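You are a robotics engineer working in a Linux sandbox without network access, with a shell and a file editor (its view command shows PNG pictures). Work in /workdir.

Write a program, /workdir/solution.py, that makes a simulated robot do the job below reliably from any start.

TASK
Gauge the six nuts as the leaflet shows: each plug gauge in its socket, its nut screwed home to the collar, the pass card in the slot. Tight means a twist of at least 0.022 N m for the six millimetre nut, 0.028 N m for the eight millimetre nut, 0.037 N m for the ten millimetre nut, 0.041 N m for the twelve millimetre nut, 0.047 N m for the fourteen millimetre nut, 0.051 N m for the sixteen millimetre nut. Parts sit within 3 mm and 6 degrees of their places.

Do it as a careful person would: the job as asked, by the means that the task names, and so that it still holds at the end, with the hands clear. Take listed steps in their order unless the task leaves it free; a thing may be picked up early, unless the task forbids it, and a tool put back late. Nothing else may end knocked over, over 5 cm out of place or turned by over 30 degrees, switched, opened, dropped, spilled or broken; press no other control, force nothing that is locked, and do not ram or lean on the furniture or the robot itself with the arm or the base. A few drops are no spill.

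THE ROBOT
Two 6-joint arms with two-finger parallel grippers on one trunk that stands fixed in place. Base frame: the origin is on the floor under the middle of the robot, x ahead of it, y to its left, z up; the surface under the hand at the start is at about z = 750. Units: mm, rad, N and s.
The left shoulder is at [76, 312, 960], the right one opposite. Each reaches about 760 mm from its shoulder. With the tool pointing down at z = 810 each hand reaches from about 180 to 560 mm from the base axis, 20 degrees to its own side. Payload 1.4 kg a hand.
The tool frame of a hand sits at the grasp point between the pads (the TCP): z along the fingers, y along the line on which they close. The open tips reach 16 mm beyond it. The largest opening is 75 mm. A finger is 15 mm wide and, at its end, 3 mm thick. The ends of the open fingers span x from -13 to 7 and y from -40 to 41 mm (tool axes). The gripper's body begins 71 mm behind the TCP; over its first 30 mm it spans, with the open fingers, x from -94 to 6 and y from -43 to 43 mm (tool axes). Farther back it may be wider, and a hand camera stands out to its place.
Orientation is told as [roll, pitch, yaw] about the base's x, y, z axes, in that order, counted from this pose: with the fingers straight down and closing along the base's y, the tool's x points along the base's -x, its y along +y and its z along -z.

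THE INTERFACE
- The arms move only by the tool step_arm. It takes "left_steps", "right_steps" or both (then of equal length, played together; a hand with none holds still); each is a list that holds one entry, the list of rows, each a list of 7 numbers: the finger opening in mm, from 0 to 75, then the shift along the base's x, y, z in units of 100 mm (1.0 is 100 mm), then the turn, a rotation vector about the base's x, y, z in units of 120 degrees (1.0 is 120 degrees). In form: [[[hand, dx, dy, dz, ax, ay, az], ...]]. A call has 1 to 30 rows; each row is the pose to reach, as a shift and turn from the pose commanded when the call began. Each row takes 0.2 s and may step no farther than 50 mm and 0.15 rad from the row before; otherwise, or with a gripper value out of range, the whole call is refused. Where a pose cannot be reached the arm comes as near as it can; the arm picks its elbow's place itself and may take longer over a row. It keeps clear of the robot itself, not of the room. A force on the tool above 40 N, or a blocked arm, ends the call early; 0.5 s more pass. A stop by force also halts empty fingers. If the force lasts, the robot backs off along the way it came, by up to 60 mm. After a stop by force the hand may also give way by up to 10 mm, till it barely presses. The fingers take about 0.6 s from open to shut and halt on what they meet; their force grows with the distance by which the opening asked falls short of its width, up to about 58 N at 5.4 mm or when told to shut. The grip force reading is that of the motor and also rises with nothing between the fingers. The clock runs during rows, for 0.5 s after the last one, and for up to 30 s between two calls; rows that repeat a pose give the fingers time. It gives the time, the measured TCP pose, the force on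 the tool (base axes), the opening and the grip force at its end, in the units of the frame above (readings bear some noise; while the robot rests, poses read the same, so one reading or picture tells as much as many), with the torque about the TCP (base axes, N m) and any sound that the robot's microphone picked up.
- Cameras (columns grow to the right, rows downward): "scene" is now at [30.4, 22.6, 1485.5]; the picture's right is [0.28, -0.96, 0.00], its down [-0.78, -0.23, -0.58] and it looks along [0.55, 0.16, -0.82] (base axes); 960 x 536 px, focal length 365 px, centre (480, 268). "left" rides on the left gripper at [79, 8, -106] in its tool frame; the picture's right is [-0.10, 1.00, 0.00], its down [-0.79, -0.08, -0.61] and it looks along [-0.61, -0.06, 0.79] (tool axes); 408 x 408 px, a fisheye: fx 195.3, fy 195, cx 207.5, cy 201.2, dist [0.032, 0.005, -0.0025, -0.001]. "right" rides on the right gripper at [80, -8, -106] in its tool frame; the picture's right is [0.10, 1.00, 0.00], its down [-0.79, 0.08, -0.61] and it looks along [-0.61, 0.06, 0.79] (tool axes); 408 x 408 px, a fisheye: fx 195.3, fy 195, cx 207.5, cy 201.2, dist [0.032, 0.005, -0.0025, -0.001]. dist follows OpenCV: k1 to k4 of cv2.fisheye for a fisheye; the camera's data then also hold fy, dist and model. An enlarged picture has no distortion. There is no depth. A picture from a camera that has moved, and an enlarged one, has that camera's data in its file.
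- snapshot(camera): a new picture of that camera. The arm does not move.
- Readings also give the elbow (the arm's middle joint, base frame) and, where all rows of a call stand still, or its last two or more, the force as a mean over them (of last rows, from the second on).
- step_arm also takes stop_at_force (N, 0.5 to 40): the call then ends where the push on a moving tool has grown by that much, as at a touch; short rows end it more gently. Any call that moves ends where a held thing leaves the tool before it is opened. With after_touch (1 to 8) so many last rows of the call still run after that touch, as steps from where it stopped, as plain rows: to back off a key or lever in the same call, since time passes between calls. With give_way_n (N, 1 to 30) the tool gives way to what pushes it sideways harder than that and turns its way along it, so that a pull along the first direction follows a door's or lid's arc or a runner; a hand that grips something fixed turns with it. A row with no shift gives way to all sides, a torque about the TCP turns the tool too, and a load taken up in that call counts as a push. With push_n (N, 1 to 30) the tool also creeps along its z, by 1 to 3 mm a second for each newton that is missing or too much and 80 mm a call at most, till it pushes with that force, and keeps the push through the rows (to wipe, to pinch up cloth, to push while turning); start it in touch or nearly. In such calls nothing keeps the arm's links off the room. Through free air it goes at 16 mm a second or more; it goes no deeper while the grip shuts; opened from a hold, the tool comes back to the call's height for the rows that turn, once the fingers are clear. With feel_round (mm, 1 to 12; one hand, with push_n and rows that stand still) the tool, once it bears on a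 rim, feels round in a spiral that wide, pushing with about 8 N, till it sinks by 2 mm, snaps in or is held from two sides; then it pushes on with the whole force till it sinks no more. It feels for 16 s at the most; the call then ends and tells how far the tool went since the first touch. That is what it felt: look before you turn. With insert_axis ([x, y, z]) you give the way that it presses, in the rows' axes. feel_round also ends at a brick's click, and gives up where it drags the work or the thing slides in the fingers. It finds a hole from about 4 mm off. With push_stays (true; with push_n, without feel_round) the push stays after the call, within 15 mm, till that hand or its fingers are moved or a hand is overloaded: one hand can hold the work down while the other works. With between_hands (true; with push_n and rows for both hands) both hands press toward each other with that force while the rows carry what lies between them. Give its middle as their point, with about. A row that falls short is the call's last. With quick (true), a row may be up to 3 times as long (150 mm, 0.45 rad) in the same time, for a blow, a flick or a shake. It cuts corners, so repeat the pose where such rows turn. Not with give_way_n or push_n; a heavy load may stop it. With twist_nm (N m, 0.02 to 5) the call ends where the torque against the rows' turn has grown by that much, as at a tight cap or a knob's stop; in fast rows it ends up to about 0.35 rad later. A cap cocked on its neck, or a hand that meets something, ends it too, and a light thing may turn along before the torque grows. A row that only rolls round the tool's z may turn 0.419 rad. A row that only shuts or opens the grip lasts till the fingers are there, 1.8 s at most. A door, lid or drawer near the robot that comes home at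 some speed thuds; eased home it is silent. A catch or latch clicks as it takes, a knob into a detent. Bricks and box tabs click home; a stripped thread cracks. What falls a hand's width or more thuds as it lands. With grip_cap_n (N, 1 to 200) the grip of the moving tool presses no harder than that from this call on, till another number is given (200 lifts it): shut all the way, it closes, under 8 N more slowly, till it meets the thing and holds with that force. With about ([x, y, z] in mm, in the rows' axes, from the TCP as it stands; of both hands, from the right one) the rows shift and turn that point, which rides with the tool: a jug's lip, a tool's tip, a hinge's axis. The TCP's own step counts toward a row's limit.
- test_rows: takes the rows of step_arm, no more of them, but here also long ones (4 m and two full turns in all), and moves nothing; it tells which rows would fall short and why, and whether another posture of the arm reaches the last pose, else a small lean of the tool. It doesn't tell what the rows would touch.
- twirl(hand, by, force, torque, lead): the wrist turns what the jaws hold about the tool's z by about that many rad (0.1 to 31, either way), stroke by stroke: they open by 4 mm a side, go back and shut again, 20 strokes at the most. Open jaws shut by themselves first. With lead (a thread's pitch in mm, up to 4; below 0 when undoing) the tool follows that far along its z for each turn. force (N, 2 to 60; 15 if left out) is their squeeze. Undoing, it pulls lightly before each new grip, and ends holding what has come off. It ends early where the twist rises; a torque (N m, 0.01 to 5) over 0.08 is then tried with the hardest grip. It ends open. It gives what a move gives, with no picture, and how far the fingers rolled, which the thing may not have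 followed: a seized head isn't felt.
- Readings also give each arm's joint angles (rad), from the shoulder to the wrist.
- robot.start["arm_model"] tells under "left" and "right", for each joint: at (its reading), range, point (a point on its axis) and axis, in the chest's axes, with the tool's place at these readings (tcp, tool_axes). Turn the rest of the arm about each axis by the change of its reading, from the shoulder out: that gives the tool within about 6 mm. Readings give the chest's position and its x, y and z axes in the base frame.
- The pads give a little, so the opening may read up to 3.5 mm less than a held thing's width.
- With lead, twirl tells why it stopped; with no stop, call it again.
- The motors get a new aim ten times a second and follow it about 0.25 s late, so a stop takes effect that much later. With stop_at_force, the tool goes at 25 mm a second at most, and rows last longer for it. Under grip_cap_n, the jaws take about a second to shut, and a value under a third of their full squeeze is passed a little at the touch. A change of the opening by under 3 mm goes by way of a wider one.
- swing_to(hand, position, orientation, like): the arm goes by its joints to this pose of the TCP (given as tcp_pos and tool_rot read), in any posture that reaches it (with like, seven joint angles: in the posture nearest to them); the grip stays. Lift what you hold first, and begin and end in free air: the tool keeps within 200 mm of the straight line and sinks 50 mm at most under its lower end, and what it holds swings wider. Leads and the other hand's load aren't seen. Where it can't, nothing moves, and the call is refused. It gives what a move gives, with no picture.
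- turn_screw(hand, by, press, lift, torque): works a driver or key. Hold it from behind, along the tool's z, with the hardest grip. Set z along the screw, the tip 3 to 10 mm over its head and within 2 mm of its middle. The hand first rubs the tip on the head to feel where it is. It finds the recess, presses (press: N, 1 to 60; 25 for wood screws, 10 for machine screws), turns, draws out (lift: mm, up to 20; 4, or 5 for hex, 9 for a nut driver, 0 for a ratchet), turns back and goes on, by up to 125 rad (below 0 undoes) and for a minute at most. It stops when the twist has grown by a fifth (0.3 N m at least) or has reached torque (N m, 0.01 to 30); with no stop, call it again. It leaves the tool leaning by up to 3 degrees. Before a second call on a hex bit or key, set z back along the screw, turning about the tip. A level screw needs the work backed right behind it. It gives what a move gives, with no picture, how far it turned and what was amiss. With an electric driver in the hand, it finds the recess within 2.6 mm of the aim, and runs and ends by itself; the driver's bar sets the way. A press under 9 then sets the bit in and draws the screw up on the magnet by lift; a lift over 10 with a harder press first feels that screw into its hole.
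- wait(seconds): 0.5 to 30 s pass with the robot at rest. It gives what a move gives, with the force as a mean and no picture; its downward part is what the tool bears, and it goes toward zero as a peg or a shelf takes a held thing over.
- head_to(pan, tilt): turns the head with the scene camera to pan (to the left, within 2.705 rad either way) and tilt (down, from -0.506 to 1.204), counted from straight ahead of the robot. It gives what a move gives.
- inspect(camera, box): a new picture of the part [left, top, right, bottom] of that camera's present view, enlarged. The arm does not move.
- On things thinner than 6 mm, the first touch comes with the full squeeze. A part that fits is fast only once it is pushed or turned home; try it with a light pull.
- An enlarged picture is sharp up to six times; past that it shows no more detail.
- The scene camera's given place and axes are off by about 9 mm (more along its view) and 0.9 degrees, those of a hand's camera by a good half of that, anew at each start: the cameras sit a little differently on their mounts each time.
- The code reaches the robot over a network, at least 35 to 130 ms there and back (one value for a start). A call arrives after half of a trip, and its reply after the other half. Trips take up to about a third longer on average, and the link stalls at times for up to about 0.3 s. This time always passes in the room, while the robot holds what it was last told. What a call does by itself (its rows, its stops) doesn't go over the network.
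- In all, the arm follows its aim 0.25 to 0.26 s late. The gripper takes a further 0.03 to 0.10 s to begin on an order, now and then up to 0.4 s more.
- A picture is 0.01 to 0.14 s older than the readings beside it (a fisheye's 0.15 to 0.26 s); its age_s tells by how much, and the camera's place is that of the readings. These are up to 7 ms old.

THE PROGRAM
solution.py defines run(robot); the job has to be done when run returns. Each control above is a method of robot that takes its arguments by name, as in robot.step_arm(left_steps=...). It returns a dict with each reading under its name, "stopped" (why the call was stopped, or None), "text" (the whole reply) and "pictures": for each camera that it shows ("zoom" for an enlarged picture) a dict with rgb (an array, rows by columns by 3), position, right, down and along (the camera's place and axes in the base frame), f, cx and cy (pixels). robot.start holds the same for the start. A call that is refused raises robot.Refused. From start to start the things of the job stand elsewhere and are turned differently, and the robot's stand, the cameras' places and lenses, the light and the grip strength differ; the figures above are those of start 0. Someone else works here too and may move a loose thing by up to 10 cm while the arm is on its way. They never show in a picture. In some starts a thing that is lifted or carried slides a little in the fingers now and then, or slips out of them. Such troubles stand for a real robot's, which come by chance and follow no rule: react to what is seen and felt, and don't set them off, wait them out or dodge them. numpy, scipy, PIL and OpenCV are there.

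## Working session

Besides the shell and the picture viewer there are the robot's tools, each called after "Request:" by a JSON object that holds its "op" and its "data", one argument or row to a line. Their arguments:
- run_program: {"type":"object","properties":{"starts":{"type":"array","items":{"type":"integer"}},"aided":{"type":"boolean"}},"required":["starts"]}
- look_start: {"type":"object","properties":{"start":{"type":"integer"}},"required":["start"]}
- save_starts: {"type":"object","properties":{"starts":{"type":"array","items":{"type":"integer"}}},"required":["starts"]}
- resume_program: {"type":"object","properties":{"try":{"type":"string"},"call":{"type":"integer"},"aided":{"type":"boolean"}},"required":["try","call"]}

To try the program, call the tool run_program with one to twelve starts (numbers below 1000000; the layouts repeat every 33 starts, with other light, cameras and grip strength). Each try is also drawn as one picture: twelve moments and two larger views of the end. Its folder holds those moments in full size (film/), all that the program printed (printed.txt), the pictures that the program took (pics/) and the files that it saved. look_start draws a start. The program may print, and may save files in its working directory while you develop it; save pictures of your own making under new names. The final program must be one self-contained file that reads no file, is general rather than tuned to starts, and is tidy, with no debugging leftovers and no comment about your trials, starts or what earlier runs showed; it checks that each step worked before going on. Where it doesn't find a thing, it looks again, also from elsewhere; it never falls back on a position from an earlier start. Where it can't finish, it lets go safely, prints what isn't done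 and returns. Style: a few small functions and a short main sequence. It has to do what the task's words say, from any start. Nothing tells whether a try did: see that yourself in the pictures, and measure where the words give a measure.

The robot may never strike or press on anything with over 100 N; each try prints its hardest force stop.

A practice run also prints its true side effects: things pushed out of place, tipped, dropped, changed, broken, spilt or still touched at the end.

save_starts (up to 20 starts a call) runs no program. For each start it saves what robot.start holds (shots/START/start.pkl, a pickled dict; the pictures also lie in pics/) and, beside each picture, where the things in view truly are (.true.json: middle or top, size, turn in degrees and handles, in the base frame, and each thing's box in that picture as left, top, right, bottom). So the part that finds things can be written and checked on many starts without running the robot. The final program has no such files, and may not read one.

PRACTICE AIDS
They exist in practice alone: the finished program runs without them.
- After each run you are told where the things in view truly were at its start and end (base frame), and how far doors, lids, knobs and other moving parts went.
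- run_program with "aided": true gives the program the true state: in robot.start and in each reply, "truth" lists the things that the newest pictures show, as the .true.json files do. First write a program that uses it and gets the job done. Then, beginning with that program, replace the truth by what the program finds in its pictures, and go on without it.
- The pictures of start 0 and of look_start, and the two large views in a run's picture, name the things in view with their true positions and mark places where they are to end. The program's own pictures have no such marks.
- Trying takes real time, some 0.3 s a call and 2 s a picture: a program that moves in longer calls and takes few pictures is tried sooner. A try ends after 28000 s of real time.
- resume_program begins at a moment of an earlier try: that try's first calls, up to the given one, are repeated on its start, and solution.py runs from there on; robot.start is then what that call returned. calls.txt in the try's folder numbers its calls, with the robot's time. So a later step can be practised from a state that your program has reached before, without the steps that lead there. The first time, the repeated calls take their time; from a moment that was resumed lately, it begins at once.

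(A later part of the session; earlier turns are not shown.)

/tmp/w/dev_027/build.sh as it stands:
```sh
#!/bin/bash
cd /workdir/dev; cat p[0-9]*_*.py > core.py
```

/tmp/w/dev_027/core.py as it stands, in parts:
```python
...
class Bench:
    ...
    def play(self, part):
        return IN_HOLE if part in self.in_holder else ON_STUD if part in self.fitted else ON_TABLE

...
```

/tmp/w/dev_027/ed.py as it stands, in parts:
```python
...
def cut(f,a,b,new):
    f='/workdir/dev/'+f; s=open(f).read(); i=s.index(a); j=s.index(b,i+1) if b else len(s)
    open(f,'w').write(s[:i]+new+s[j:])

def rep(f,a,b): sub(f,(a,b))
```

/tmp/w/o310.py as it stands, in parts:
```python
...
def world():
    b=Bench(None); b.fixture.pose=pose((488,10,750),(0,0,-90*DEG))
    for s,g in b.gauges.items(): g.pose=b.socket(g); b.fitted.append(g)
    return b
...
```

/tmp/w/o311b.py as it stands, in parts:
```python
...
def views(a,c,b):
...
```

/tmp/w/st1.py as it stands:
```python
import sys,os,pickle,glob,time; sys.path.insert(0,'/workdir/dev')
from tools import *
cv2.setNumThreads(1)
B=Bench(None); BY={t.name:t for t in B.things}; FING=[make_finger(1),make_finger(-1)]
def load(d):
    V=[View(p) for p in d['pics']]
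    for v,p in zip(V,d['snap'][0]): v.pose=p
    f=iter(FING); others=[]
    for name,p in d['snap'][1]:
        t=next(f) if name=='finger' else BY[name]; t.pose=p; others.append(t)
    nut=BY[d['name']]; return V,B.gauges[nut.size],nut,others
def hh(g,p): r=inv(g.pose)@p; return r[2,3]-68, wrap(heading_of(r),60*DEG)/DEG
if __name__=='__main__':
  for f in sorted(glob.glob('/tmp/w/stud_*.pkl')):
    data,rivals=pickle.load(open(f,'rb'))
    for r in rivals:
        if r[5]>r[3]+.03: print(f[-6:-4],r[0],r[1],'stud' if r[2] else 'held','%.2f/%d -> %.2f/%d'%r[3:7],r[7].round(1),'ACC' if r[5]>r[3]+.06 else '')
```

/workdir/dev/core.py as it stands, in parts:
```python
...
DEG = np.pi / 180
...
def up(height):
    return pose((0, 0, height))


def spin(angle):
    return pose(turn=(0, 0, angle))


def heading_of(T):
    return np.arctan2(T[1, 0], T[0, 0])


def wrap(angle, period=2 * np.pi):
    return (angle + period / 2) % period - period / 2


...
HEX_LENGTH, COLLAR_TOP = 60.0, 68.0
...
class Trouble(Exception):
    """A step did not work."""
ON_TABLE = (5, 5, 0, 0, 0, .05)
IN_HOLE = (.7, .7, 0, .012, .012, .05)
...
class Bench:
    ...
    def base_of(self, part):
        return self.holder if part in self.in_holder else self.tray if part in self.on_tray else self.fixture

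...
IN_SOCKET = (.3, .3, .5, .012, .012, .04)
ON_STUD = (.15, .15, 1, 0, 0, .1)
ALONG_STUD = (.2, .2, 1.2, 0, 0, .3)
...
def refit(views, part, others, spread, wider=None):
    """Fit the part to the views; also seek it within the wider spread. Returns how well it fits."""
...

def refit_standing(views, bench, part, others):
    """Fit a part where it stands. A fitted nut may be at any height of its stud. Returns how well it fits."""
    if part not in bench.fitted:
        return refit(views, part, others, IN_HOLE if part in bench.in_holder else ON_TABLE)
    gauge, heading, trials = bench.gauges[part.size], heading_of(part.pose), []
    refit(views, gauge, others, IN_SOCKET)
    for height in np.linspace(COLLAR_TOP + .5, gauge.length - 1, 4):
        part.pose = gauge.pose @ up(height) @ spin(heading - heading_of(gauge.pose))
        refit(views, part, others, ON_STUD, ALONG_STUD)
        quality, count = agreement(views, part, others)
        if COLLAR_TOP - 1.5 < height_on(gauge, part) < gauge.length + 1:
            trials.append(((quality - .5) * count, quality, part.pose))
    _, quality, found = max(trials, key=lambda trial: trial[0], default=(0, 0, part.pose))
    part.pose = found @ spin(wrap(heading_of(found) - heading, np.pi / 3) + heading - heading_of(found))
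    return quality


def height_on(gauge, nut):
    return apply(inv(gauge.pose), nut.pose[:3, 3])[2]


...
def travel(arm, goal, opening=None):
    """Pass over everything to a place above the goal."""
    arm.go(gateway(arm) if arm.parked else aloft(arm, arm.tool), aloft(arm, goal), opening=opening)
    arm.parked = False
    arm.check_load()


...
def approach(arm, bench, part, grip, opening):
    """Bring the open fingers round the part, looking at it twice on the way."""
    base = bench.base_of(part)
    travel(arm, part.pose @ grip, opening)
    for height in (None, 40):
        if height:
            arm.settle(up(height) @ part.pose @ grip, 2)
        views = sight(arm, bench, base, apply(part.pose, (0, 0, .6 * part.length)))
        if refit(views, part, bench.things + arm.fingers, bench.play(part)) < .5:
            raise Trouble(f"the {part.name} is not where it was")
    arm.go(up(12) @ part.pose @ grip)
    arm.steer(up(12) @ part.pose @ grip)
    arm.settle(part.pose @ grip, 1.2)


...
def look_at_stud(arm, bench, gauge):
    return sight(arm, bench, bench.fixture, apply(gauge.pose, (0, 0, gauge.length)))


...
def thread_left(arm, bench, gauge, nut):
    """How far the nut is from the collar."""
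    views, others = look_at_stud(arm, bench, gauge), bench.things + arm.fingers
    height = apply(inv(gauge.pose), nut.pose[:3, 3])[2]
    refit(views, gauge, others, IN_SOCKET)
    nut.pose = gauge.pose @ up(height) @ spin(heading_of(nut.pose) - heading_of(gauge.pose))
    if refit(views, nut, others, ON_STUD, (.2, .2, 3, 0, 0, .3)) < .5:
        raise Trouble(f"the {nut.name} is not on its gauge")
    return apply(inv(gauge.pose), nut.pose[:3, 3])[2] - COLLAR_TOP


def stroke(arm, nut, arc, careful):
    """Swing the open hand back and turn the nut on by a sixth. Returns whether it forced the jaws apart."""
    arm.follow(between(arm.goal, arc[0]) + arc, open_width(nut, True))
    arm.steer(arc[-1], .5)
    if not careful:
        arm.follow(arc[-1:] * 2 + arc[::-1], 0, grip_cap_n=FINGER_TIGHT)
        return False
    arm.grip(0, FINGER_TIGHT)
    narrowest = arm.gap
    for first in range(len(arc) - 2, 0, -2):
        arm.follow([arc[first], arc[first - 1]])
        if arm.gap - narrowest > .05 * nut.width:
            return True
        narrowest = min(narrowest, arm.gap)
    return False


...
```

View /tmp/w/st3.png

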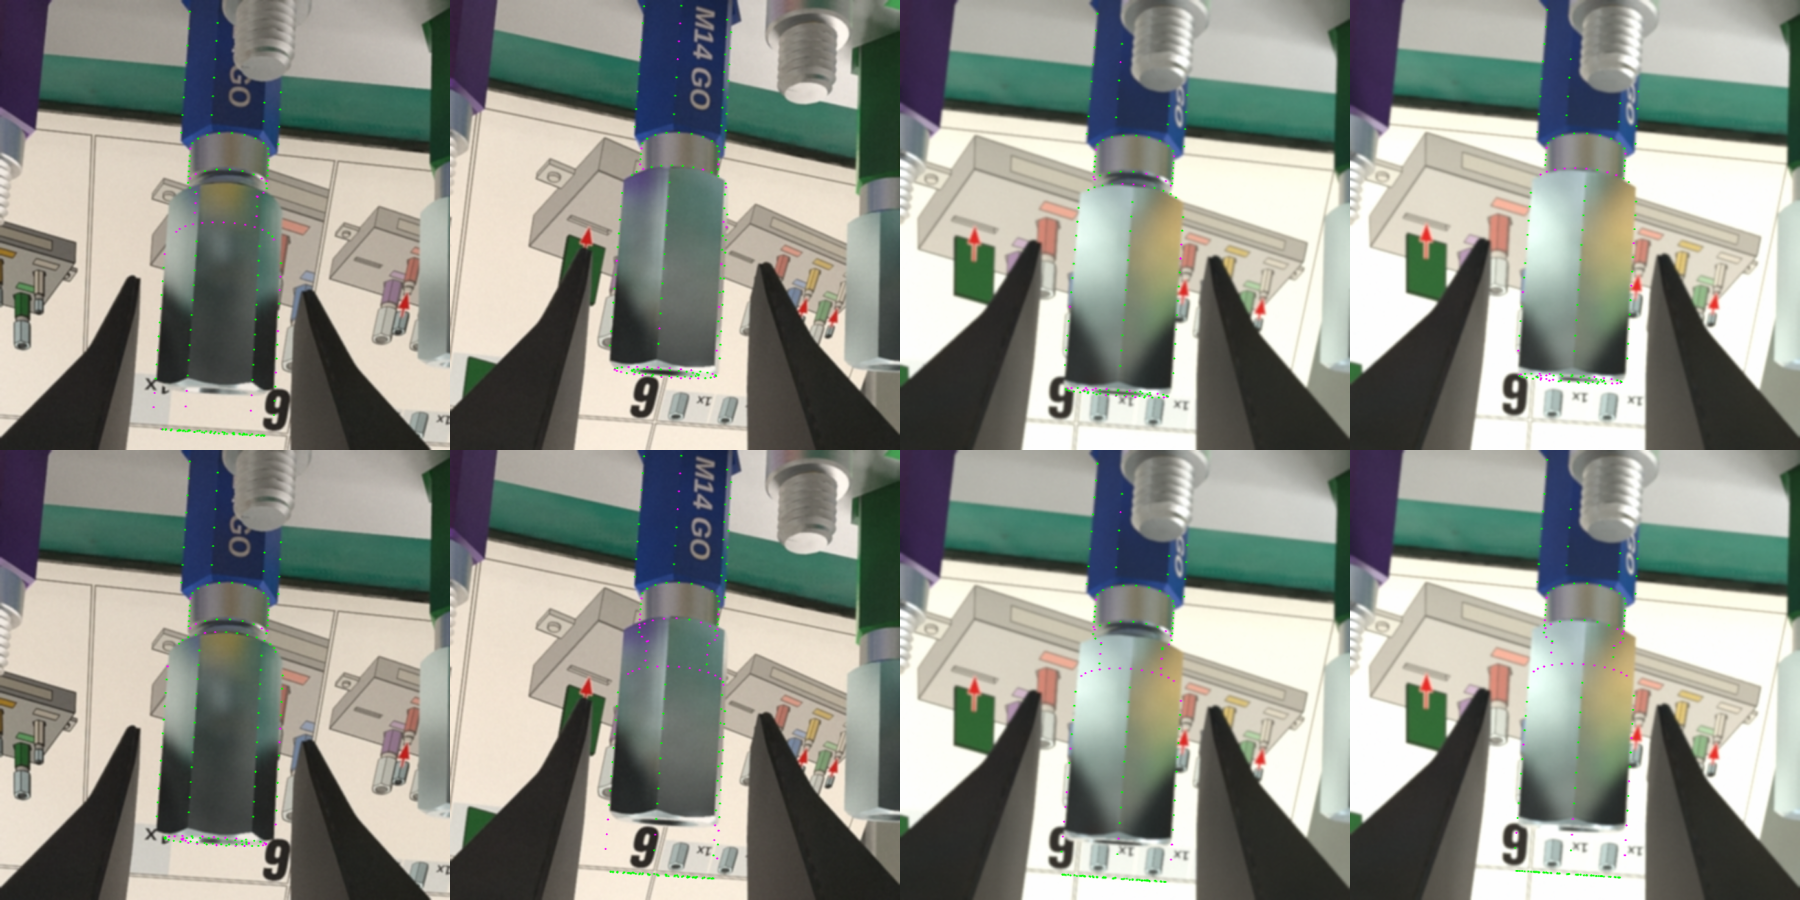

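```bash
cd /tmp/w; python3 - <<'E'
import pickle,glob,numpy as np
np.set_printoptions(precision=1,suppress=True,linewidth=150)
R=[]
for f in sorted(glob.glob('/tmp/w/stud_*.pkl')):
    data,rivals=pickle.load(open(f,'rb'))
    R+=[(f[-6:-4],)+tuple(r) for r in rivals]
print(len(R),R[0]); print(data[0].keys())
st=[r for r in R if r[3]]
print(len(st),'stud rivals; gains>.04:')
for r in st:
    if r[6]>r[4]+.04: print(r[0],r[1],r[2],'%.2f->%.2f'%(r[4],r[6]),r[8][[2,5]])
E
```

```text
794 ('23', 51, 'M16 gauge', False, np.float64(0.8796992481203008), 133, np.float64(0.9259259259259259), 135, array([ 1.9, -0.5, -0.4,  0.3, -1.6, -0.3]))
dict_keys(['n', 'name', 'wide', 'snap', 'q', 'pose', 'pics'])
557 stud rivals; gains>.04:
23 492 M12 nut 0.67->0.90 [-0.1 29.7]
23 534 M12 nut 0.77->0.83 [ -0.2 -46. ]
23 618 M14 nut 0.63->0.83 [ 0.9 -0.1]
23 729 M14 nut 0.64->0.88 [-0.4 24.8]
23 802 M16 nut 0.65->0.82 [1.4 0.2]
23 1128 M6 nut 0.75->0.94 [-0.4 22.1]
23 1136 M6 nut 0.79->0.97 [-0.1 37.9]
23 1327 M8 nut 0.68->0.94 [ -0.2 -30.3]
23 1347 M8 nut 0.73->0.98 [ 0.4 20.9]
23 1355 M8 nut 0.79->0.98 [ -0.3 -33.1]
23 1469 M10 nut 0.70->0.95 [ -0.2 -28.2]
23 1497 M10 nut 0.72->0.95 [  0.1 -39.4]
23 1543 M10 nut 0.68->0.92 [-0.2 23. ]
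23 1550 M10 nut 0.85->0.92 [  0.1 -46.3]
24 388 M12 nut 0.64->0.83 [1.1 0.4]
24 495 M12 nut 0.71->0.92 [-0.3 15.2]
24 502 M12 nut 0.78->0.92 [-0.1 10.6]
24 571 M14 nut 0.64->0.82 [1.4 0.4]
24 619 M14 nut 0.72->0.76 [-0.3  0.2]
24 647 M14 nut 0.76->0.80 [-0.7  0.2]
24 669 M14 nut 0.60->0.82 [-0.3 14.8]
24 685 M14 nut 0.55->0.82 [-0.  23.9]
24 693 M14 nut 0.60->0.79 [ 0.3 11.4]
24 762 M16 nut 0.73->0.94 [ 1.6 -0. ]
24 859 M16 nut 0.68->0.89 [-0.  14.8]
24 889 M16 nut 0.58->0.84 [-0.2 12.3]
24 1071 M6 nut 0.70->0.90 [-0.7 22.5]
24 1079 M6 nut 0.68->0.90 [-0.3 25.9]
24 1329 M8 nut 0.77->1.00 [ -0.1 -34. ]
24 1337 M8 nut 0.75->1.00 [ -0.2 -35.3]
24 1514 M10 nut 0.68->0.94 [ -0.3 -35.9]
24 1522 M10 nut 0.82->0.94 [ -0.  -47.5]
25 490 M12 nut 0.66->0.86 [-0.1 27.9]
25 532 M12 nut 0.62->0.85 [-0.5 14.3]
25 540 M12 nut 0.75->0.92 [-0.  22.3]
25 654 M14 nut 0.63->0.93 [  0.2 -35.8]
25 724 M14 nut 0.70->0.89 [-0.2  9. ]
25 731 M14 nut 0.64->0.88 [-0.1  9.4]
25 798 M16 nut 0.64->0.84 [1.1 0.7]
25 874 M16 nut 0.63->0.86 [  0.1 -37.7]
25 902 M16 nut 0.80->0.85 [-0.3 -0. ]
25 912 M16 nut 0.56->0.88 [ -0.3 -35.8]
25 1087 M6 nut 0.77->0.93 [ 0.2 22. ]
25 1130 M6 nut 0.71->0.91 [-0.  22.5]
25 1137 M6 nut 0.79->0.90 [ 0.2 20.7]
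25 1210 M8 nut 0.73->0.92 [ -0.7 -27.6]
25 1329 M8 nut 0.65->0.84 [ -0.3 -35.5]
25 1339 M8 nut 0.69->0.88 [  0. -37.]
25 1404 M10 nut 0.60->0.86 [0.9 1.2]
25 1486 M10 nut 0.87->0.91 [-0.3  1. ]
25 1526 M10 nut 0.69->0.92 [-0.2 25.6]
25 1535 M10 nut 0.83->0.94 [-0.  11.8]
26 483 M12 nut 0.71->0.91 [-0.1 18. ]
26 505 M12 nut 0.70->0.91 [ 0.1 14.5]
26 532 M12 nut 0.79->0.91 [-0.4 14.3]
26 539 M12 nut 0.75->0.92 [ 0.1 15. ]
26 611 M14 nut 0.56->0.86 [0.8 0.7]
26 662 M14 nut 0.66->0.91 [ 0.2 30.5]
26 814 M16 nut 0.64->0.87 [ 1.5 -0.1]
26 939 M16 nut 0.72->0.78 [ -0.1 -48.5]
26 1141 M6 nut 0.79->0.91 [  0.3 -24.1]
26 1288 M8 nut 0.72->0.93 [ -0.1 -15.8]
26 1310 M8 nut 0.74->0.87 [  0.5 -17.1]
26 1340 M8 nut 0.70->0.90 [ -0.3 -36.1]
26 1349 M8 nut 0.75->0.95 [-0.2 20.4]
26 1418 M10 nut 0.68->0.89 [1.  0.2]
26 1495 M10 nut 0.66->0.91 [-0.4 23.1]
26 1541 M10 nut 0.76->0.95 [-0.2 39.2]
26 1549 M10 nut 0.76->0.94 [ 0.  38.8]
27 419 M12 nut 0.68->0.90 [ 1.1 -0.1]
27 522 M12 nut 0.69->0.90 [  0.1 -41.8]
27 542 M12 nut 0.68->0.89 [ 0.1 15.1]
27 729 M14 nut 0.79->0.87 [-0.4  9.6]
27 737 M14 nut 0.76->0.87 [ 0. 12.]
27 754 M14 nut 0.87->0.92 [-0.1  1.1]
27 808 M16 nut 0.59->0.85 [2.  0.3]
27 918 M16 nut 0.70->0.80 [-0.4  9.9]
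27 926 M16 nut 0.65->0.81 [ 0.  12.3]
27 1043 M6 nut 0.71->0.96 [ 0.2 28.8]
27 1071 M6 nut 0.67->0.88 [  0.2 -16.2]
27 1118 M6 nut 0.64->0.86 [ -0.2 -39.2]
27 1126 M6 nut 0.67->0.85 [ -0.3 -23.1]
27 1194 M8 nut 0.80->0.88 [ 1.1 -1.2]
27 1291 M8 nut 0.82->0.93 [ 0.2 15.2]
27 1317 M8 nut 0.64->0.95 [ -0.1 -33.7]
27 1325 M8 nut 0.59->0.94 [  0.  -35.3]
27 1465 M10 nut 0.64->0.93 [  0.  -33.7]
27 1513 M10 nut 0.62->0.92 [ -0.1 -36. ]
27 1520 M10 nut 0.64->0.93 [  0.1 -42.6]
28 476 M12 nut 0.58->0.88 [ -0.1 -35.4]
28 514 M12 nut 0.73->0.88 [-0.4 14.4]
28 708 M14 nut 0.68->0.85 [-0.1 11.2]
28 826 M16 nut 0.54->0.77 [ -0.2 -36.8]
28 878 M16 nut 0.61->0.82 [ -0.1 -35.9]
28 901 M16 nut 0.77->0.85 [-0.1 11.7]
28 995 M6 nut 0.65->0.92 [-2.1  0.3]
28 1126 M6 nut 0.69->0.86 [-0.  22.2]
28 1134 M6 nut 0.72->0.92 [-0.3 37.3]
28 1347 M8 nut 0.56->0.93 [-0.1 38.3]
28 1456 M10 nut 0.67->0.92 [ -0.4 -30.4]
28 1526 M10 nut 0.71->0.95 [ -0.4 -35.5]
29 504 M12 nut 0.77->0.94 [-0.5 14.3]
29 620 M14 nut 0.69->0.93 [ 1.2 -1.4]
29 732 M14 nut 0.70->0.88 [ -0.1 -51.5]
29 740 M14 nut 0.67->0.91 [-0.1 11.6]
29 881 M16 nut 0.64->0.85 [-0.1 23. ]
29 901 M16 nut 0.64->0.85 [ 0.4 12.2]
29 907 M16 nut 0.64->0.86 [ 0.  13.6]
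29 936 M16 nut 0.73->0.83 [-0.  12.1]
29 1126 M6 nut 0.67->0.89 [ -0.3 -25. ]
29 1134 M6 nut 0.66->0.86 [-0. 36.]
29 1320 M8 nut 0.84->0.94 [ 0.2 29. ]
29 1363 M8 nut 0.73->0.94 [ 0.3 26. ]
29 1370 M8 nut 0.68->0.93 [ 0.1 36.7]
29 1438 M10 nut 0.64->0.89 [ 0.8 -0.9]
29 1555 M10 nut 0.71->0.91 [-0.2 22.8]
30 411 M12 nut 0.83->0.87 [ 0.3 -0.2]
30 507 M12 nut 0.61->0.77 [-0.2 14.4]
30 663 M14 nut 0.54->0.80 [  8.8 -30.4]
30 691 M14 nut 0.23->0.87 [-8.1 24.4]
30 773 M16 nut 0.67->0.88 [ 1.2 -0.1]
30 791 M16 nut 0.75->0.86 [ 0.5 -0.3]
30 819 M16 nut 0.65->0.81 [  0.1 -46.1]
30 847 M16 nut 0.64->0.86 [ 0.2 19.8]
30 890 M16 nut 0.81->0.88 [-0.3  8.7]
30 1097 M6 nut 0.73->0.95 [-0.4 19.2]
30 1105 M6 nut 0.71->0.93 [-0.2 24. ]
30 1312 M8 nut 0.67->0.89 [-0.3 23.4]
30 1320 M8 nut 0.69->0.90 [  0.1 -33.3]
30 1466 M10 nut 0.67->0.92 [  0.  -38.3]
30 1512 M10 nut 0.69->0.93 [-0.3 24. ]
30 1519 M10 nut 0.73->0.96 [  0.  -42.7]
31 488 M12 nut 0.79->0.85 [-0.2  0.4]
31 510 M12 nut 0.83->0.88 [-0.3  0.8]
31 524 M12 nut 0.65->0.84 [ -0.2 -46.1]
31 601 M14 nut 0.62->0.73 [ 1.7 -0.2]
31 648 M14 nut 0.54->0.78 [ -0.  -38.8]
31 713 M14 nut 0.70->0.84 [ -0.3 -50.5]
31 721 M14 nut 0.76->0.84 [  0.1 -49.1]
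31 875 M16 nut 0.60->0.81 [ -0.3 -44.4]
31 895 M16 nut 0.79->0.83 [0.3 0.3]
31 916 M16 nut 0.81->0.87 [-0.3  8.4]
31 924 M16 nut 0.57->0.84 [-0.1 11.8]
31 1108 M6 nut 0.84->0.95 [-0.5 21.6]
31 1116 M6 nut 0.74->0.94 [-0.1 25. ]
31 1181 M8 nut 0.72->0.90 [ 1.1 -0.7]
31 1298 M8 nut 0.72->0.98 [-0.3 21.3]
31 1372 M10 nut 0.62->0.88 [ 0.9 -0.3]
31 1447 M10 nut 0.71->0.93 [ -0.4 -35.8]
31 1491 M10 nut 0.72->0.93 [ -0.5 -36.3]
31 1498 M10 nut 0.70->0.91 [  0.2 -43.5]
32 512 M12 nut 0.73->0.87 [-0.3 14.7]
32 519 M12 nut 0.76->0.85 [-0.3 10.7]
32 660 M14 nut 0.55->0.83 [-0.3 20. ]
32 682 M14 nut 0.81->0.85 [0.2 0.4]
32 702 M14 nut 0.70->0.91 [-0.3 10.9]
32 709 M14 nut 0.71->0.90 [0.1 9.5]
32 784 M16 nut 0.78->0.89 [ 1.2 -0.1]
32 970 M6 nut 0.83->0.88 [0.6 0.4]
32 1107 M6 nut 0.81->0.93 [-0.4 37.9]
32 1115 M6 nut 0.80->0.92 [-0.1 36.4]
32 1316 M8 nut 0.64->0.92 [-0.  23.3]
32 1323 M8 nut 0.69->0.92 [ 0.1 28.5]
32 1432 M10 nut 0.77->0.88 [ -0.1 -44.4]
32 1460 M10 nut 0.76->0.84 [  0.3 -44.3]
32 1512 M10 nut 0.74->0.94 [-0.1 23.9]
47 399 M12 nut 0.79->0.84 [7.7 0.2]
47 517 M12 nut 0.72->0.93 [-0.2 15.2]
47 672 M14 nut 0.79->0.84 [-0.2  0.1]
47 690 M14 nut 0.58->0.83 [ 0.2 18.7]
47 717 M14 nut 0.69->0.82 [-0.2  9.1]
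47 725 M14 nut 0.68->0.82 [-0.1 11.7]
47 840 M16 nut 0.86->0.93 [-0.4 -0.5]
47 913 M16 nut 0.74->0.83 [-0.  11.9]
47 990 M6 nut 0.76->0.81 [ 0.8 59.6]
47 1115 M6 nut 0.78->0.93 [-0.4 20.8]
47 1123 M6 nut 0.68->0.90 [-0.1 25.3]
47 1196 M8 nut 0.71->0.91 [ 1.3 -0.8]
47 1218 M8 nut 0.66->0.95 [0.7 0.3]
47 1324 M8 nut 0.68->0.93 [ 0.1 28.9]
47 1332 M8 nut 0.74->0.95 [-0. 23.]
47 1402 M10 nut 0.73->0.86 [ 0.8 -0.1]
47 1517 M10 nut 0.69->0.95 [ -0.2 -38.3]
47 1524 M10 nut 0.85->0.95 [ -0.  -47.8]
50 481 M12 nut 0.59->0.83 [-0.  15.1]
50 551 M12 nut 0.62->0.74 [-0.2 15.2]
50 634 M14 nut 0.72->0.78 [0.1 0.2]
50 741 M14 nut 0.63->0.71 [-0.1  9.3]
50 749 M14 nut 0.51->0.56 [-1.2 11.7]
50 870 M16 nut 0.76->0.81 [-0.1  0.7]
50 941 M16 nut 0.61->0.74 [-0.  11.7]
50 1013 M6 nut 0.83->0.88 [-0.4  3. ]
50 1113 M6 nut 0.71->0.92 [ 0.1 26.9]
50 1146 M6 nut 0.65->0.86 [-0.4 34.6]
50 1154 M6 nut 0.81->0.89 [-0.1 24. ]
50 1338 M8 nut 0.79->0.93 [ -0.1 -37.8]
50 1525 M10 nut 0.56->0.86 [ -0.3 -36.3]
50 1532 M10 nut 0.59->0.86 [ -0.1 -45.1]
```

```bash
cd /workdir/dev; python3 - <<'E'
from ed import *
cut('p7_work.py','def refit_standing(','def height_on(','''def refit_on_stud(views, gauge, nut, others, wider=None):
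    """Fit a gauge and its nut: near the height it is believed at, else anywhere on the stud. Returns how well."""
    believed, heading = height_on(gauge, nut), heading_of(nut.pose)

    def trial(height):
        nut.pose = gauge.pose @ up(height) @ spin(heading - heading_of(gauge.pose))
        quality = refit(views, nut, others, ON_STUD, wider)
        return quality * (COLLAR_TOP - 1.5 < height_on(gauge, nut) < gauge.length + 1.5), nut.pose

    refit(views, gauge, others, IN_SOCKET)
    fits = [trial(believed)]
    if fits[0][0] < .5:
        fits += map(trial, np.linspace(COLLAR_TOP, gauge.length, 6))
    quality, nut.pose = max(fits, key=lambda fit: fit[0])
    return quality


''')
rep('p7_work.py','''    base = bench.base_of(part)
    travel(arm, part.pose @ grip, opening)''','''    base, others = bench.base_of(part), bench.things + arm.fingers
    travel(arm, part.pose @ grip, opening)''')
rep('p7_work.py','''        if refit(views, part, bench.things + arm.fingers, bench.play(part)) < .5:
''','''        if part in bench.fitted:
            quality = refit_on_stud(views, bench.gauges[part.size], part, others)
        else:
            quality = refit(views, part, others, IN_HOLE if part in bench.in_holder else ON_TABLE)
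        if quality < .5:
''')
cut('p8_nuts.py','    views, others = look_at_stud(arm, bench, gauge), bench.things + arm.fingers\n    height =','\n\ndef stroke(','''    if refit_on_stud(look_at_stud(arm, bench, gauge), gauge, nut, bench.things + arm.fingers, ALONG_STUD) < .5:
        raise Trouble(f"the {nut.name} is not on its gauge")
    return height_on(gauge, nut) - COLLAR_TOP
''')
E
./build.sh; diff /workdir/solution.py core.py; cat /tmp/w/o311e.py; cd /tmp/w; python3 - <<'E'
import pickle
data,_=pickle.load(open('/tmp/w/stud_30.pkl','rb'))
d=data[3]; print(d['n'],d['name'],d['wide'],len(d['snap']),[n for n,p in d['snap'][1]])
E
grep -l "stud_" /tmp/w/*.py
```

```text
374d373
< ON_STUD = (.15, .15, 1, 0, 0, .1)
447,449d445
<     def play(self, part):
<         return IN_HOLE if part in self.in_holder else ON_STUD if part in self.fitted else ON_TABLE
< 
916a913,914
> ON_STUD = (.15, .15, 1, 0, 0, .1)
> ALONG_STUD = (.2, .2, 1.2, 0, 0, .3)
930c928
<         if rival > quality + .06:
---
>         if rival > quality + .045 + .008 * apart(before @ up(part.pivot), part.pose @ up(part.pivot), 0):
935a934,954
> def refit_on_stud(views, gauge, nut, others, wider=None):
>     """Fit a gauge and its nut: near the height it is believed at, else anywhere on the stud. Returns how well."""
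>     believed, heading = height_on(gauge, nut), heading_of(nut.pose)
> 
>     def trial(height):
>         nut.pose = gauge.pose @ up(height) @ spin(heading - heading_of(gauge.pose))
>         quality = refit(views, nut, others, ON_STUD, wider)
>         return quality * (COLLAR_TOP - 1.5 < height_on(gauge, nut) < gauge.length + 1.5), nut.pose
> 
>     refit(views, gauge, others, IN_SOCKET)
>     fits = [trial(believed)]
>     if fits[0][0] < .5:
>         fits += map(trial, np.linspace(COLLAR_TOP, gauge.length, 6))
>     quality, nut.pose = max(fits, key=lambda fit: fit[0])
>     return quality
> 
> 
> def height_on(gauge, nut):
>     return apply(inv(gauge.pose), nut.pose[:3, 3])[2]
> 
> 
1033c1052
<     base = bench.base_of(part)
---
>     base, others = bench.base_of(part), bench.things + arm.fingers
1039c1058,1062
<         if refit(views, part, bench.things + arm.fingers, bench.play(part)) < .5:
---
>         if part in bench.fitted:
>             quality = refit_on_stud(views, bench.gauges[part.size], part, others)
>         else:
>             quality = refit(views, part, others, IN_HOLE if part in bench.in_holder else ON_TABLE)
>         if quality < .5:
1198,1202c1221
<     views, others = look_at_stud(arm, bench, gauge), bench.things + arm.fingers
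<     height = apply(inv(gauge.pose), nut.pose[:3, 3])[2]
<     refit(views, gauge, others, IN_SOCKET)
<     nut.pose = gauge.pose @ up(height) @ spin(heading_of(nut.pose) - heading_of(gauge.pose))
<     if refit(views, nut, others, ON_STUD, (.2, .2, 3, 0, 0, .3)) < .5:
---
>     if refit_on_stud(look_at_stud(arm, bench, gauge), gauge, nut, bench.things + arm.fingers, ALONG_STUD) < .5:
1204c1223
<     return apply(inv(gauge.pose), nut.pose[:3, 3])[2] - COLLAR_TOP
---
>     return height_on(gauge, nut) - COLLAR_TOP
from o311b import *
log=loadlog(27,23); arm=Arm(type('R',(),dict(start=log[0][2])),'right')
for a,c,gap,lift,spread,wide in ((1337,1338,9.8,8.4,IN_HAND,SLID),(1345,1346,19.8,0,ON_STUD,(.2,.2,3,0,0,.3))):
    b=world(); V=views(a,c,b); g,n=b.gauges[6],b.nuts[6]
    tool=V[1].pose@inv(arm.camera); F=arm.fingers
    def put(T):
        for f,s in zip(F,(1,-1)): f.pose=T@pose((0,s*gap/2,0))
    put(tool); tool=search(V[0],F,[],tool,(4,4,4,.01,.01,.01),(12,6,3,2))@tool; put(tool)
    print(a,'fingers',[round(agreement(V,f,[])[0],2) for f in F])
    others=b.things+F; n.pose=up(lift)@n.pose; align(V,{n:(1,1,1,.01,.01,.1)},others,reaches=(5,3,2)); n0=n.pose
    if lift:
        n0=n0@spin(60*DEG*np.round(heading_of(inv(n0)@tool@DOWN)/(60*DEG))); n.pivot=15
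    for k in range(14):
        n.pose=n0; q0=agreement(V,n,others); q=refit(V,n,others,spread,wide); print('  true %.2f/%d'%q0,'-> %.2f/%d'%agreement(V,n,others),vec(inv(n0)@n.pose))
    for dz in (5,10,15,18,19,20,21,22,25):
        n.pose=n0@up(dz); align(V,{n:np.minimum(wide,np.multiply(spread,3))},others,reaches=(5,3,2)); print('  at',dz,'%.2f/%d'%agreement(V,n,others),vec(inv(n0)@n.pose))
411 M12 nut True 2 ['fixture', 'holder', 'tray', 'pass card', 'M6 gauge', 'M8 gauge', 'M10 gauge', 'M12 gauge', 'M14 gauge', 'M16 gauge', 'M6 nut', 'M8 nut', 'M10 nut', 'M12 nut', 'M14 nut', 'M16 nut', 'finger', 'finger']
/tmp/w/coll27.py
/tmp/w/st1.py
/tmp/w/st2.py
/tmp/w/st3.py
```

```bash
cd /tmp/w; python3 - <<'E'
import pickle,glob,numpy as np
np.set_printoptions(precision=1,suppress=True,linewidth=150)
R=[]
for f in sorted(glob.glob('/tmp/w/stud_*.pkl')):
    data,rivals=pickle.load(open(f,'rb'))
    R+=[(f[-6:-4],)+tuple(r) for r in rivals]
for r in R:
    old=r[6]>r[4]+.06; new=r[6]>r[4]+.045+.008*np.linalg.norm(r[8][:3])
    if old!=new or (not r[3] and new and np.linalg.norm(r[8][:3])>2.5): print(r[0],r[1],r[2],'stud' if r[3] else 'held','%.2f->%.2f'%(r[4],r[6]),r[8],old,new)
E
cat coll27.py; cat o311b.py
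```

```text
24 729 M16 nut held 0.63->0.95 [ 0.7 -0.3 -2.4 -0.1 -0.4 -0.1] True True
25 902 M16 nut stud 0.80->0.85 [ 0.5  0.2 -0.3 -0.  -0.  -0. ] False True
26 212 M10 gauge held 0.85->0.95 [ 2.9 -0.1 -1.   0.3 -0.5 -0.1] True True
26 939 M16 nut stud 0.72->0.78 [  0.3  -0.2  -0.1   0.    0.  -48.5] False True
26 1586 pass card held 0.72->0.94 [ 2.3 -0.1 -6.8  0.4  0.9 -0.2] True True
27 159 M12 gauge held 0.55->0.88 [  2.9   0.4 -15.8  -0.1  -1.3  -0.1] True True
27 754 M14 nut stud 0.87->0.92 [ 0.5  0.1 -0.1  0.  -0.   1.1] False True
29 1194 M8 nut held 0.89->0.96 [-2.4 -0.2  1.6 -0.3  0.8 -0.1] True True
30 254 M8 gauge held 0.71->0.97 [ 1.8  0.  -9.6  0.  -2.   0. ] True True
30 740 M16 nut held 0.62->0.96 [ 1.1 -0.1 -2.4 -0.2 -0.8  0. ] True True
30 1554 pass card held 0.54->0.88 [-0.   1.7 -2.2  0.5 -1.9  2.5] True True
31 210 M10 gauge held 0.81->0.90 [ 2.9 -0.1 -0.3  0.1 -0.5 -0.1] True True
31 382 M12 nut held 0.85->0.94 [ 5.8  1.3 -2.  -0.3  1.6  0. ] True False
31 400 M12 nut held 0.62->0.84 [-4.8 -0.5  0.9  0.1 -1.2 -0.1] True True
31 488 M12 nut stud 0.79->0.85 [ 0.4 -0.2 -0.2  0.   0.   0.4] False True
31 510 M12 nut stud 0.83->0.88 [ 0.8 -0.2 -0.3  0.  -0.   0.8] False True
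31 571 M14 nut held 0.77->0.84 [ 2.6  0.4 -1.5  0.1 -1.3 -0. ] True False
31 916 M16 nut stud 0.81->0.87 [ 0.4 -0.2 -0.3 -0.   0.   8.4] False True
32 750 M16 nut held 0.68->0.97 [ 1.3 -0.8 -2.7 -0.2 -0.6  0. ] True True
32 1350 M10 nut held 0.51->0.90 [ 0.8 -0.1 -2.7  0.2  0.7  0.1] True True
32 1559 pass card held 0.30->0.94 [ 3.1 -1.1 -0.9 -0.  -1.5  0.1] True True
47 586 M14 nut held 0.80->0.85 [-0.8  0.3 -0.1 -0.5  2.6  0.2] False True
47 672 M14 nut stud 0.79->0.84 [ 0.3 -0.1 -0.2  0.  -0.   0.1] False True
47 990 M6 nut stud 0.76->0.81 [-0.3 -0.   0.8 -0.  -0.  59.6] False True
50 390 M12 nut held 0.82->0.94 [-2.6 -0.2  0.2 -0.4  3.1  0.1] True True
50 634 M14 nut stud 0.72->0.78 [ 0.6 -0.1  0.1  0.  -0.   0.2] False True
50 870 M16 nut stud 0.76->0.81 [ 0.6 -0.1 -0.1 -0.   0.   0.7] False True
50 1013 M6 nut stud 0.83->0.88 [ 0.1  0.3 -0.4 -0.   0.   3. ] False True
import sys,os,pickle,copy; sys.path.insert(0,'/workdir/dev')
os.environ['OMP_NUM_THREADS']='1'
from tools import *
cv2.setNumThreads(1)
def go(start):
    log=loadlog(27,start); core.RANDOM=np.random.default_rng(0)
    class R:
        class Refused(Exception): pass
        n=0
        def __getattr__(s,name):
            def f(**k):
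                R.n+=1; assert log[R.n][0]==name,(R.n,name); return log[R.n][2]
            return f
    R.start=log[0][2]; data=[]; rivals=[]
    def snap(views,others): return [(v.pose.copy()) for v in views],[(t.name,None if t.pose is None else t.pose.copy()) for t in others]
    def refit2(views, part, others, spread, wider=None):
        before = part.pose
        stud='nut' in part.name and spread is ON_STUD
        if stud: rec=dict(n=R.n,name=part.name,wide=bool(wider),snap=snap(views,others)); data.append(rec)
        align(views, {part: spread}, others, reaches=(5, 3, 2))
        (quality,count), found = agreement(views, part, others), part.pose
        if wider and quality < .93:
            part.pose = before
            part.pose = search(views[-1], [part], others, before @ up(part.pivot), wider) @ before
            align(views, {part: np.minimum(wider, np.multiply(spread, 3))}, others, reaches=(5, 3, 2))
            rival,c2 = agreement(views, part, others)
            rivals.append((R.n,part.name,stud,quality,count,rival,c2,vec(up(-part.pivot)@inv(before)@part.pose@up(part.pivot))))
            if rival > quality + .06:
                found,quality=part.pose,rival
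        part.pose = found
        if stud: rec.update(q=quality,pose=found)
        return quality
    core.refit=refit2
    try: core.run(R())
    except Exception as e: print(start,'EXC',repr(e))
    for d in data: d['pics']=[log[d['n']-1][2]['pictures']['zoom'],log[d['n']][2]['pictures']['zoom']]
    pickle.dump((data,rivals),open(f'/tmp/w/stud_{start}.pkl','wb')); print(start,R.n,len(log),len(data),flush=True)
for s in sys.argv[1:]: go(int(s))
from o311 import *
def views(a,c,b):
    V=[pic(a),pic(c)]
    for v in V: v.on_hand=inv(V[0].pose)@v.pose
    T=V[0].pose; best=None
    for k in range(6):
        V[0].pose=T
        mv=search(V[0],[b.fixture],b.things,T@up(130),np.repeat((10,.04),3),(9,5,3,2)); 
        seen,q=locate(V,b,b.fixture,b.things,inv(mv)@T)
        if best is None or q>best[0]: best=q,seen
        if q>.85: break
    for v in V: v.pose=best[1]@v.on_hand
    return V
if __name__=='__main__':
  b=world(); V=views(1345,1346,b); L=views(1358,1359,b)
  g,n=b.gauges[6],b.nuts[6]; g0,n0=g.pose,n.pose
  for dz in (-4,-3,-2,-1,0,1,2,3,4):
    for dy in (-8,0,8):
        g.pose=g0; refit(V,g,b.things,IN_SOCKET)
        n.pose=g.pose@inv(g0)@n0@pose((0,0,dz),(0,0,dy*DEG))
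        q=refit(V,n,b.things,ON_STUD,(.2,.2,3,0,0,.3)); v=vec(inv(n0)@n.pose)
        print(dz,dy,'right %.2f'%q,v[[0,1,2,5]],'left %.2f'%refit(L,n,b.things,ON_STUD))
  print('left view, by error of the stored pose')
  for e in ((0,0,2,0),(0,0,3,0),(0,0,-2,0),(0,0,-3,0),(1,0,0,0),(-1,0,0,0),(0,1,0,0),(0,-1,0,0),(1.5,0,0,0),(-1.5,0,0,0),(0,0,0,15),(0,0,0,30)):
    g.pose=g0; n.pose=pose(e[:3])@n0@spin(e[3]*DEG); print(e,'%.2f'%refit(L,n,b.things,ON_STUD))
```

```bash
cd /tmp/w; cat > st4.py <<'E'
from st1 import *
res=[]
for s in sys.argv[1:]:
    data,_=pickle.load(open(f'/tmp/w/stud_{s}.pkl','rb'))
    for k,d in enumerate(data):
        V,g,nut,others=load(d); old=hh(g,d['pose']); start=hh(g,nut.pose)[0]
        q=refit_on_stud(V,g,nut,others,ALONG_STUD if d['wide'] else None); new=hh(g,nut.pose)
        row=[int(s),d['n'],nut.size,d['wide'],d['q'],q,start,old[0],new[0],wrap((heading_of(nut.pose)-heading_of(d['pose'])),60*DEG)/DEG]
        q2=h2=np.nan
        if not d['wide']:
            V,g,nut,others=load(d); nut.pose=up(20)@nut.pose
            q2=refit_on_stud(V,g,nut,others); h2=hh(g,nut.pose)[0]
        res.append(row+[q2,h2])
pickle.dump(np.array(res),open(f'/tmp/w/st4_{sys.argv[1]}.pkl','wb'))
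E
(python3 st4.py 30 23 24 25 26 27 & python3 st4.py 31 28 29 32 47 50; wait)
python3 - <<'E'
import pickle,numpy as np
np.set_printoptions(precision=2,suppress=True,linewidth=150)
a=np.vstack([pickle.load(open(f'/tmp/w/st4_{s}.pkl','rb')) for s in (30,31)])
print(a.shape,'oldq',np.percentile(a[:,4],[0,1,5,50]),'newq',np.percentile(a[:,5],[0,1,5,50]))
d=a[:,8]-a[:,7]
print('dh',np.percentile(np.abs(d),[50,90,99,100]),'dhead',np.percentile(np.abs(a[:,9]),[50,90,99,100]))
print(a[(np.abs(d)>.7)|(np.abs(a[:,9])>5)|(a[:,5]<.6)])
b=a[a[:,3]==0]; e=b[:,11]-b[:,8]; print('from 20 mm too high:',len(b),np.percentile(np.abs(e),[50,90,99,100]),b[:,10].min()); print(b[np.abs(e)>1.5])
print('range of heights beyond the top', np.max(a[:,8]-np.array([2+5*{6:1,8:1.25,10:1.5,12:1.75,14:2,16:2}[int(s)] for s in a[:,2]])), 'lowest', a[:,8].min())
E
```

```text
(766, 12) oldq [0.51 0.72 0.77 0.88] newq [0.52 0.72 0.76 0.88]
dh [0.03 0.27 0.72 8.72] dhead [0.05 0.36 2.17 6.03]
[[  30.    663.     14.      1.      0.8     0.75    3.39   12.14    3.43   -0.79     nan     nan]
 [  30.    691.     14.      1.      0.87    0.52    8.14    0.09    2.     -0.22     nan     nan]
 [  23.    815.     16.      0.      0.8     0.81   11.05   10.89   11.68   -0.06    0.79   11.78]
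 [  24.    579.     14.      0.      0.78    0.8    11.42   11.43   12.15    0.54    0.81   12.18]
 [  25.    806.     16.      0.      0.8     0.8    11.3    11.25   12.03   -0.4     0.81   12.14]
 [  26.    828.     16.      0.      0.81    0.76   11.31   11.24   11.97    0.65    0.77   12.02]
 [  27.   1003.      6.      0.      0.79    0.83    6.21    6.42    5.7    -3.93    0.83    5.77]
 [  28.   1005.      6.      0.      0.59    0.71    6.2     5.9     5.46   -6.03    0.73    5.57]
 [  29.   1234.      8.      0.      0.74    0.75    7.4     6.92    7.69    0.36    0.74    7.5 ]
 [  47.   1213.      8.      0.      0.79    0.78    6.69    6.55    7.43   -0.06    0.79    7.21]
 [  50.    749.     14.      1.      0.51    0.52    0.3     0.19    0.18   -0.       nan     nan]]
from 20 mm too high: 144 [0.08 0.25 0.53 1.95] 0.6863636363636364
[[ 32.   980.     6.     0.     0.81   0.84   5.75   5.07   5.52  -2.41   0.82   3.57]]
range of heights beyond the top 0.151536018051047 lowest -0.5867359829529732
```

```bash
cd /tmp/w; cat > o311f.py <<'E'
from o311b import *
for a,c,wide in ((1345,1346,ALONG_STUD),(1358,1359,None),(1374,1375,None)):
    b=world(); V=views(a,c,b); g,n=b.gauges[6],b.nuts[6]; g0,n0=g.pose,n.pose; out=[]
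    for dz in (-2,-1,0,0,0,1,2,20,20):
        g.pose=g0; n.pose=up(dz)@n0
        q=refit_on_stud(V,g,n,b.things,wide); out.append('%d:%.2f/%.1f'%(dz,q,height_on(g,n)-68))
    print(a,*out)
E
python3 o311f.py
cd /workdir/dev; awk 'length>120' core.py; python3 - <<'E'
import ast,re
s=open('/workdir/dev/core.py').read(); t=ast.parse(s)
names=[n.name for n in ast.walk(t) if isinstance(n,(ast.FunctionDef,ast.ClassDef))]+[x.id for n in t.body if isinstance(n,ast.Assign) for tg in n.targets for x in ast.walk(tg) if isinstance(x,ast.Name)]
print([n for n in names if len(re.findall(r'\b'+n+r'\b',s))<2])
E
grep -n "\.play(" core.py
```

```text
1345 -2:0.88/6.1 -1:0.88/6.1 0:0.88/6.1 0:0.88/6.1 0:0.88/6.1 1:0.88/6.1 2:0.88/6.1 20:0.88/6.0 20:0.88/6.1
1358 -2:0.76/3.9 -1:0.79/5.4 0:0.78/5.4 0:0.78/5.4 0:0.78/5.4 1:0.80/5.6 2:0.71/7.4 20:0.79/5.7 20:0.79/5.7
1374 -2:0.78/3.9 -1:0.79/5.4 0:0.80/5.5 0:0.80/5.5 0:0.80/5.5 1:0.80/5.7 2:0.69/7.4 20:0.80/5.5 20:0.80/5.5
['run']
```

```bash
cd /workdir; cp dev/core.py solution.py; python3 -c "import solution"; rm -rf __pycache__
```

```text
(no output)
```

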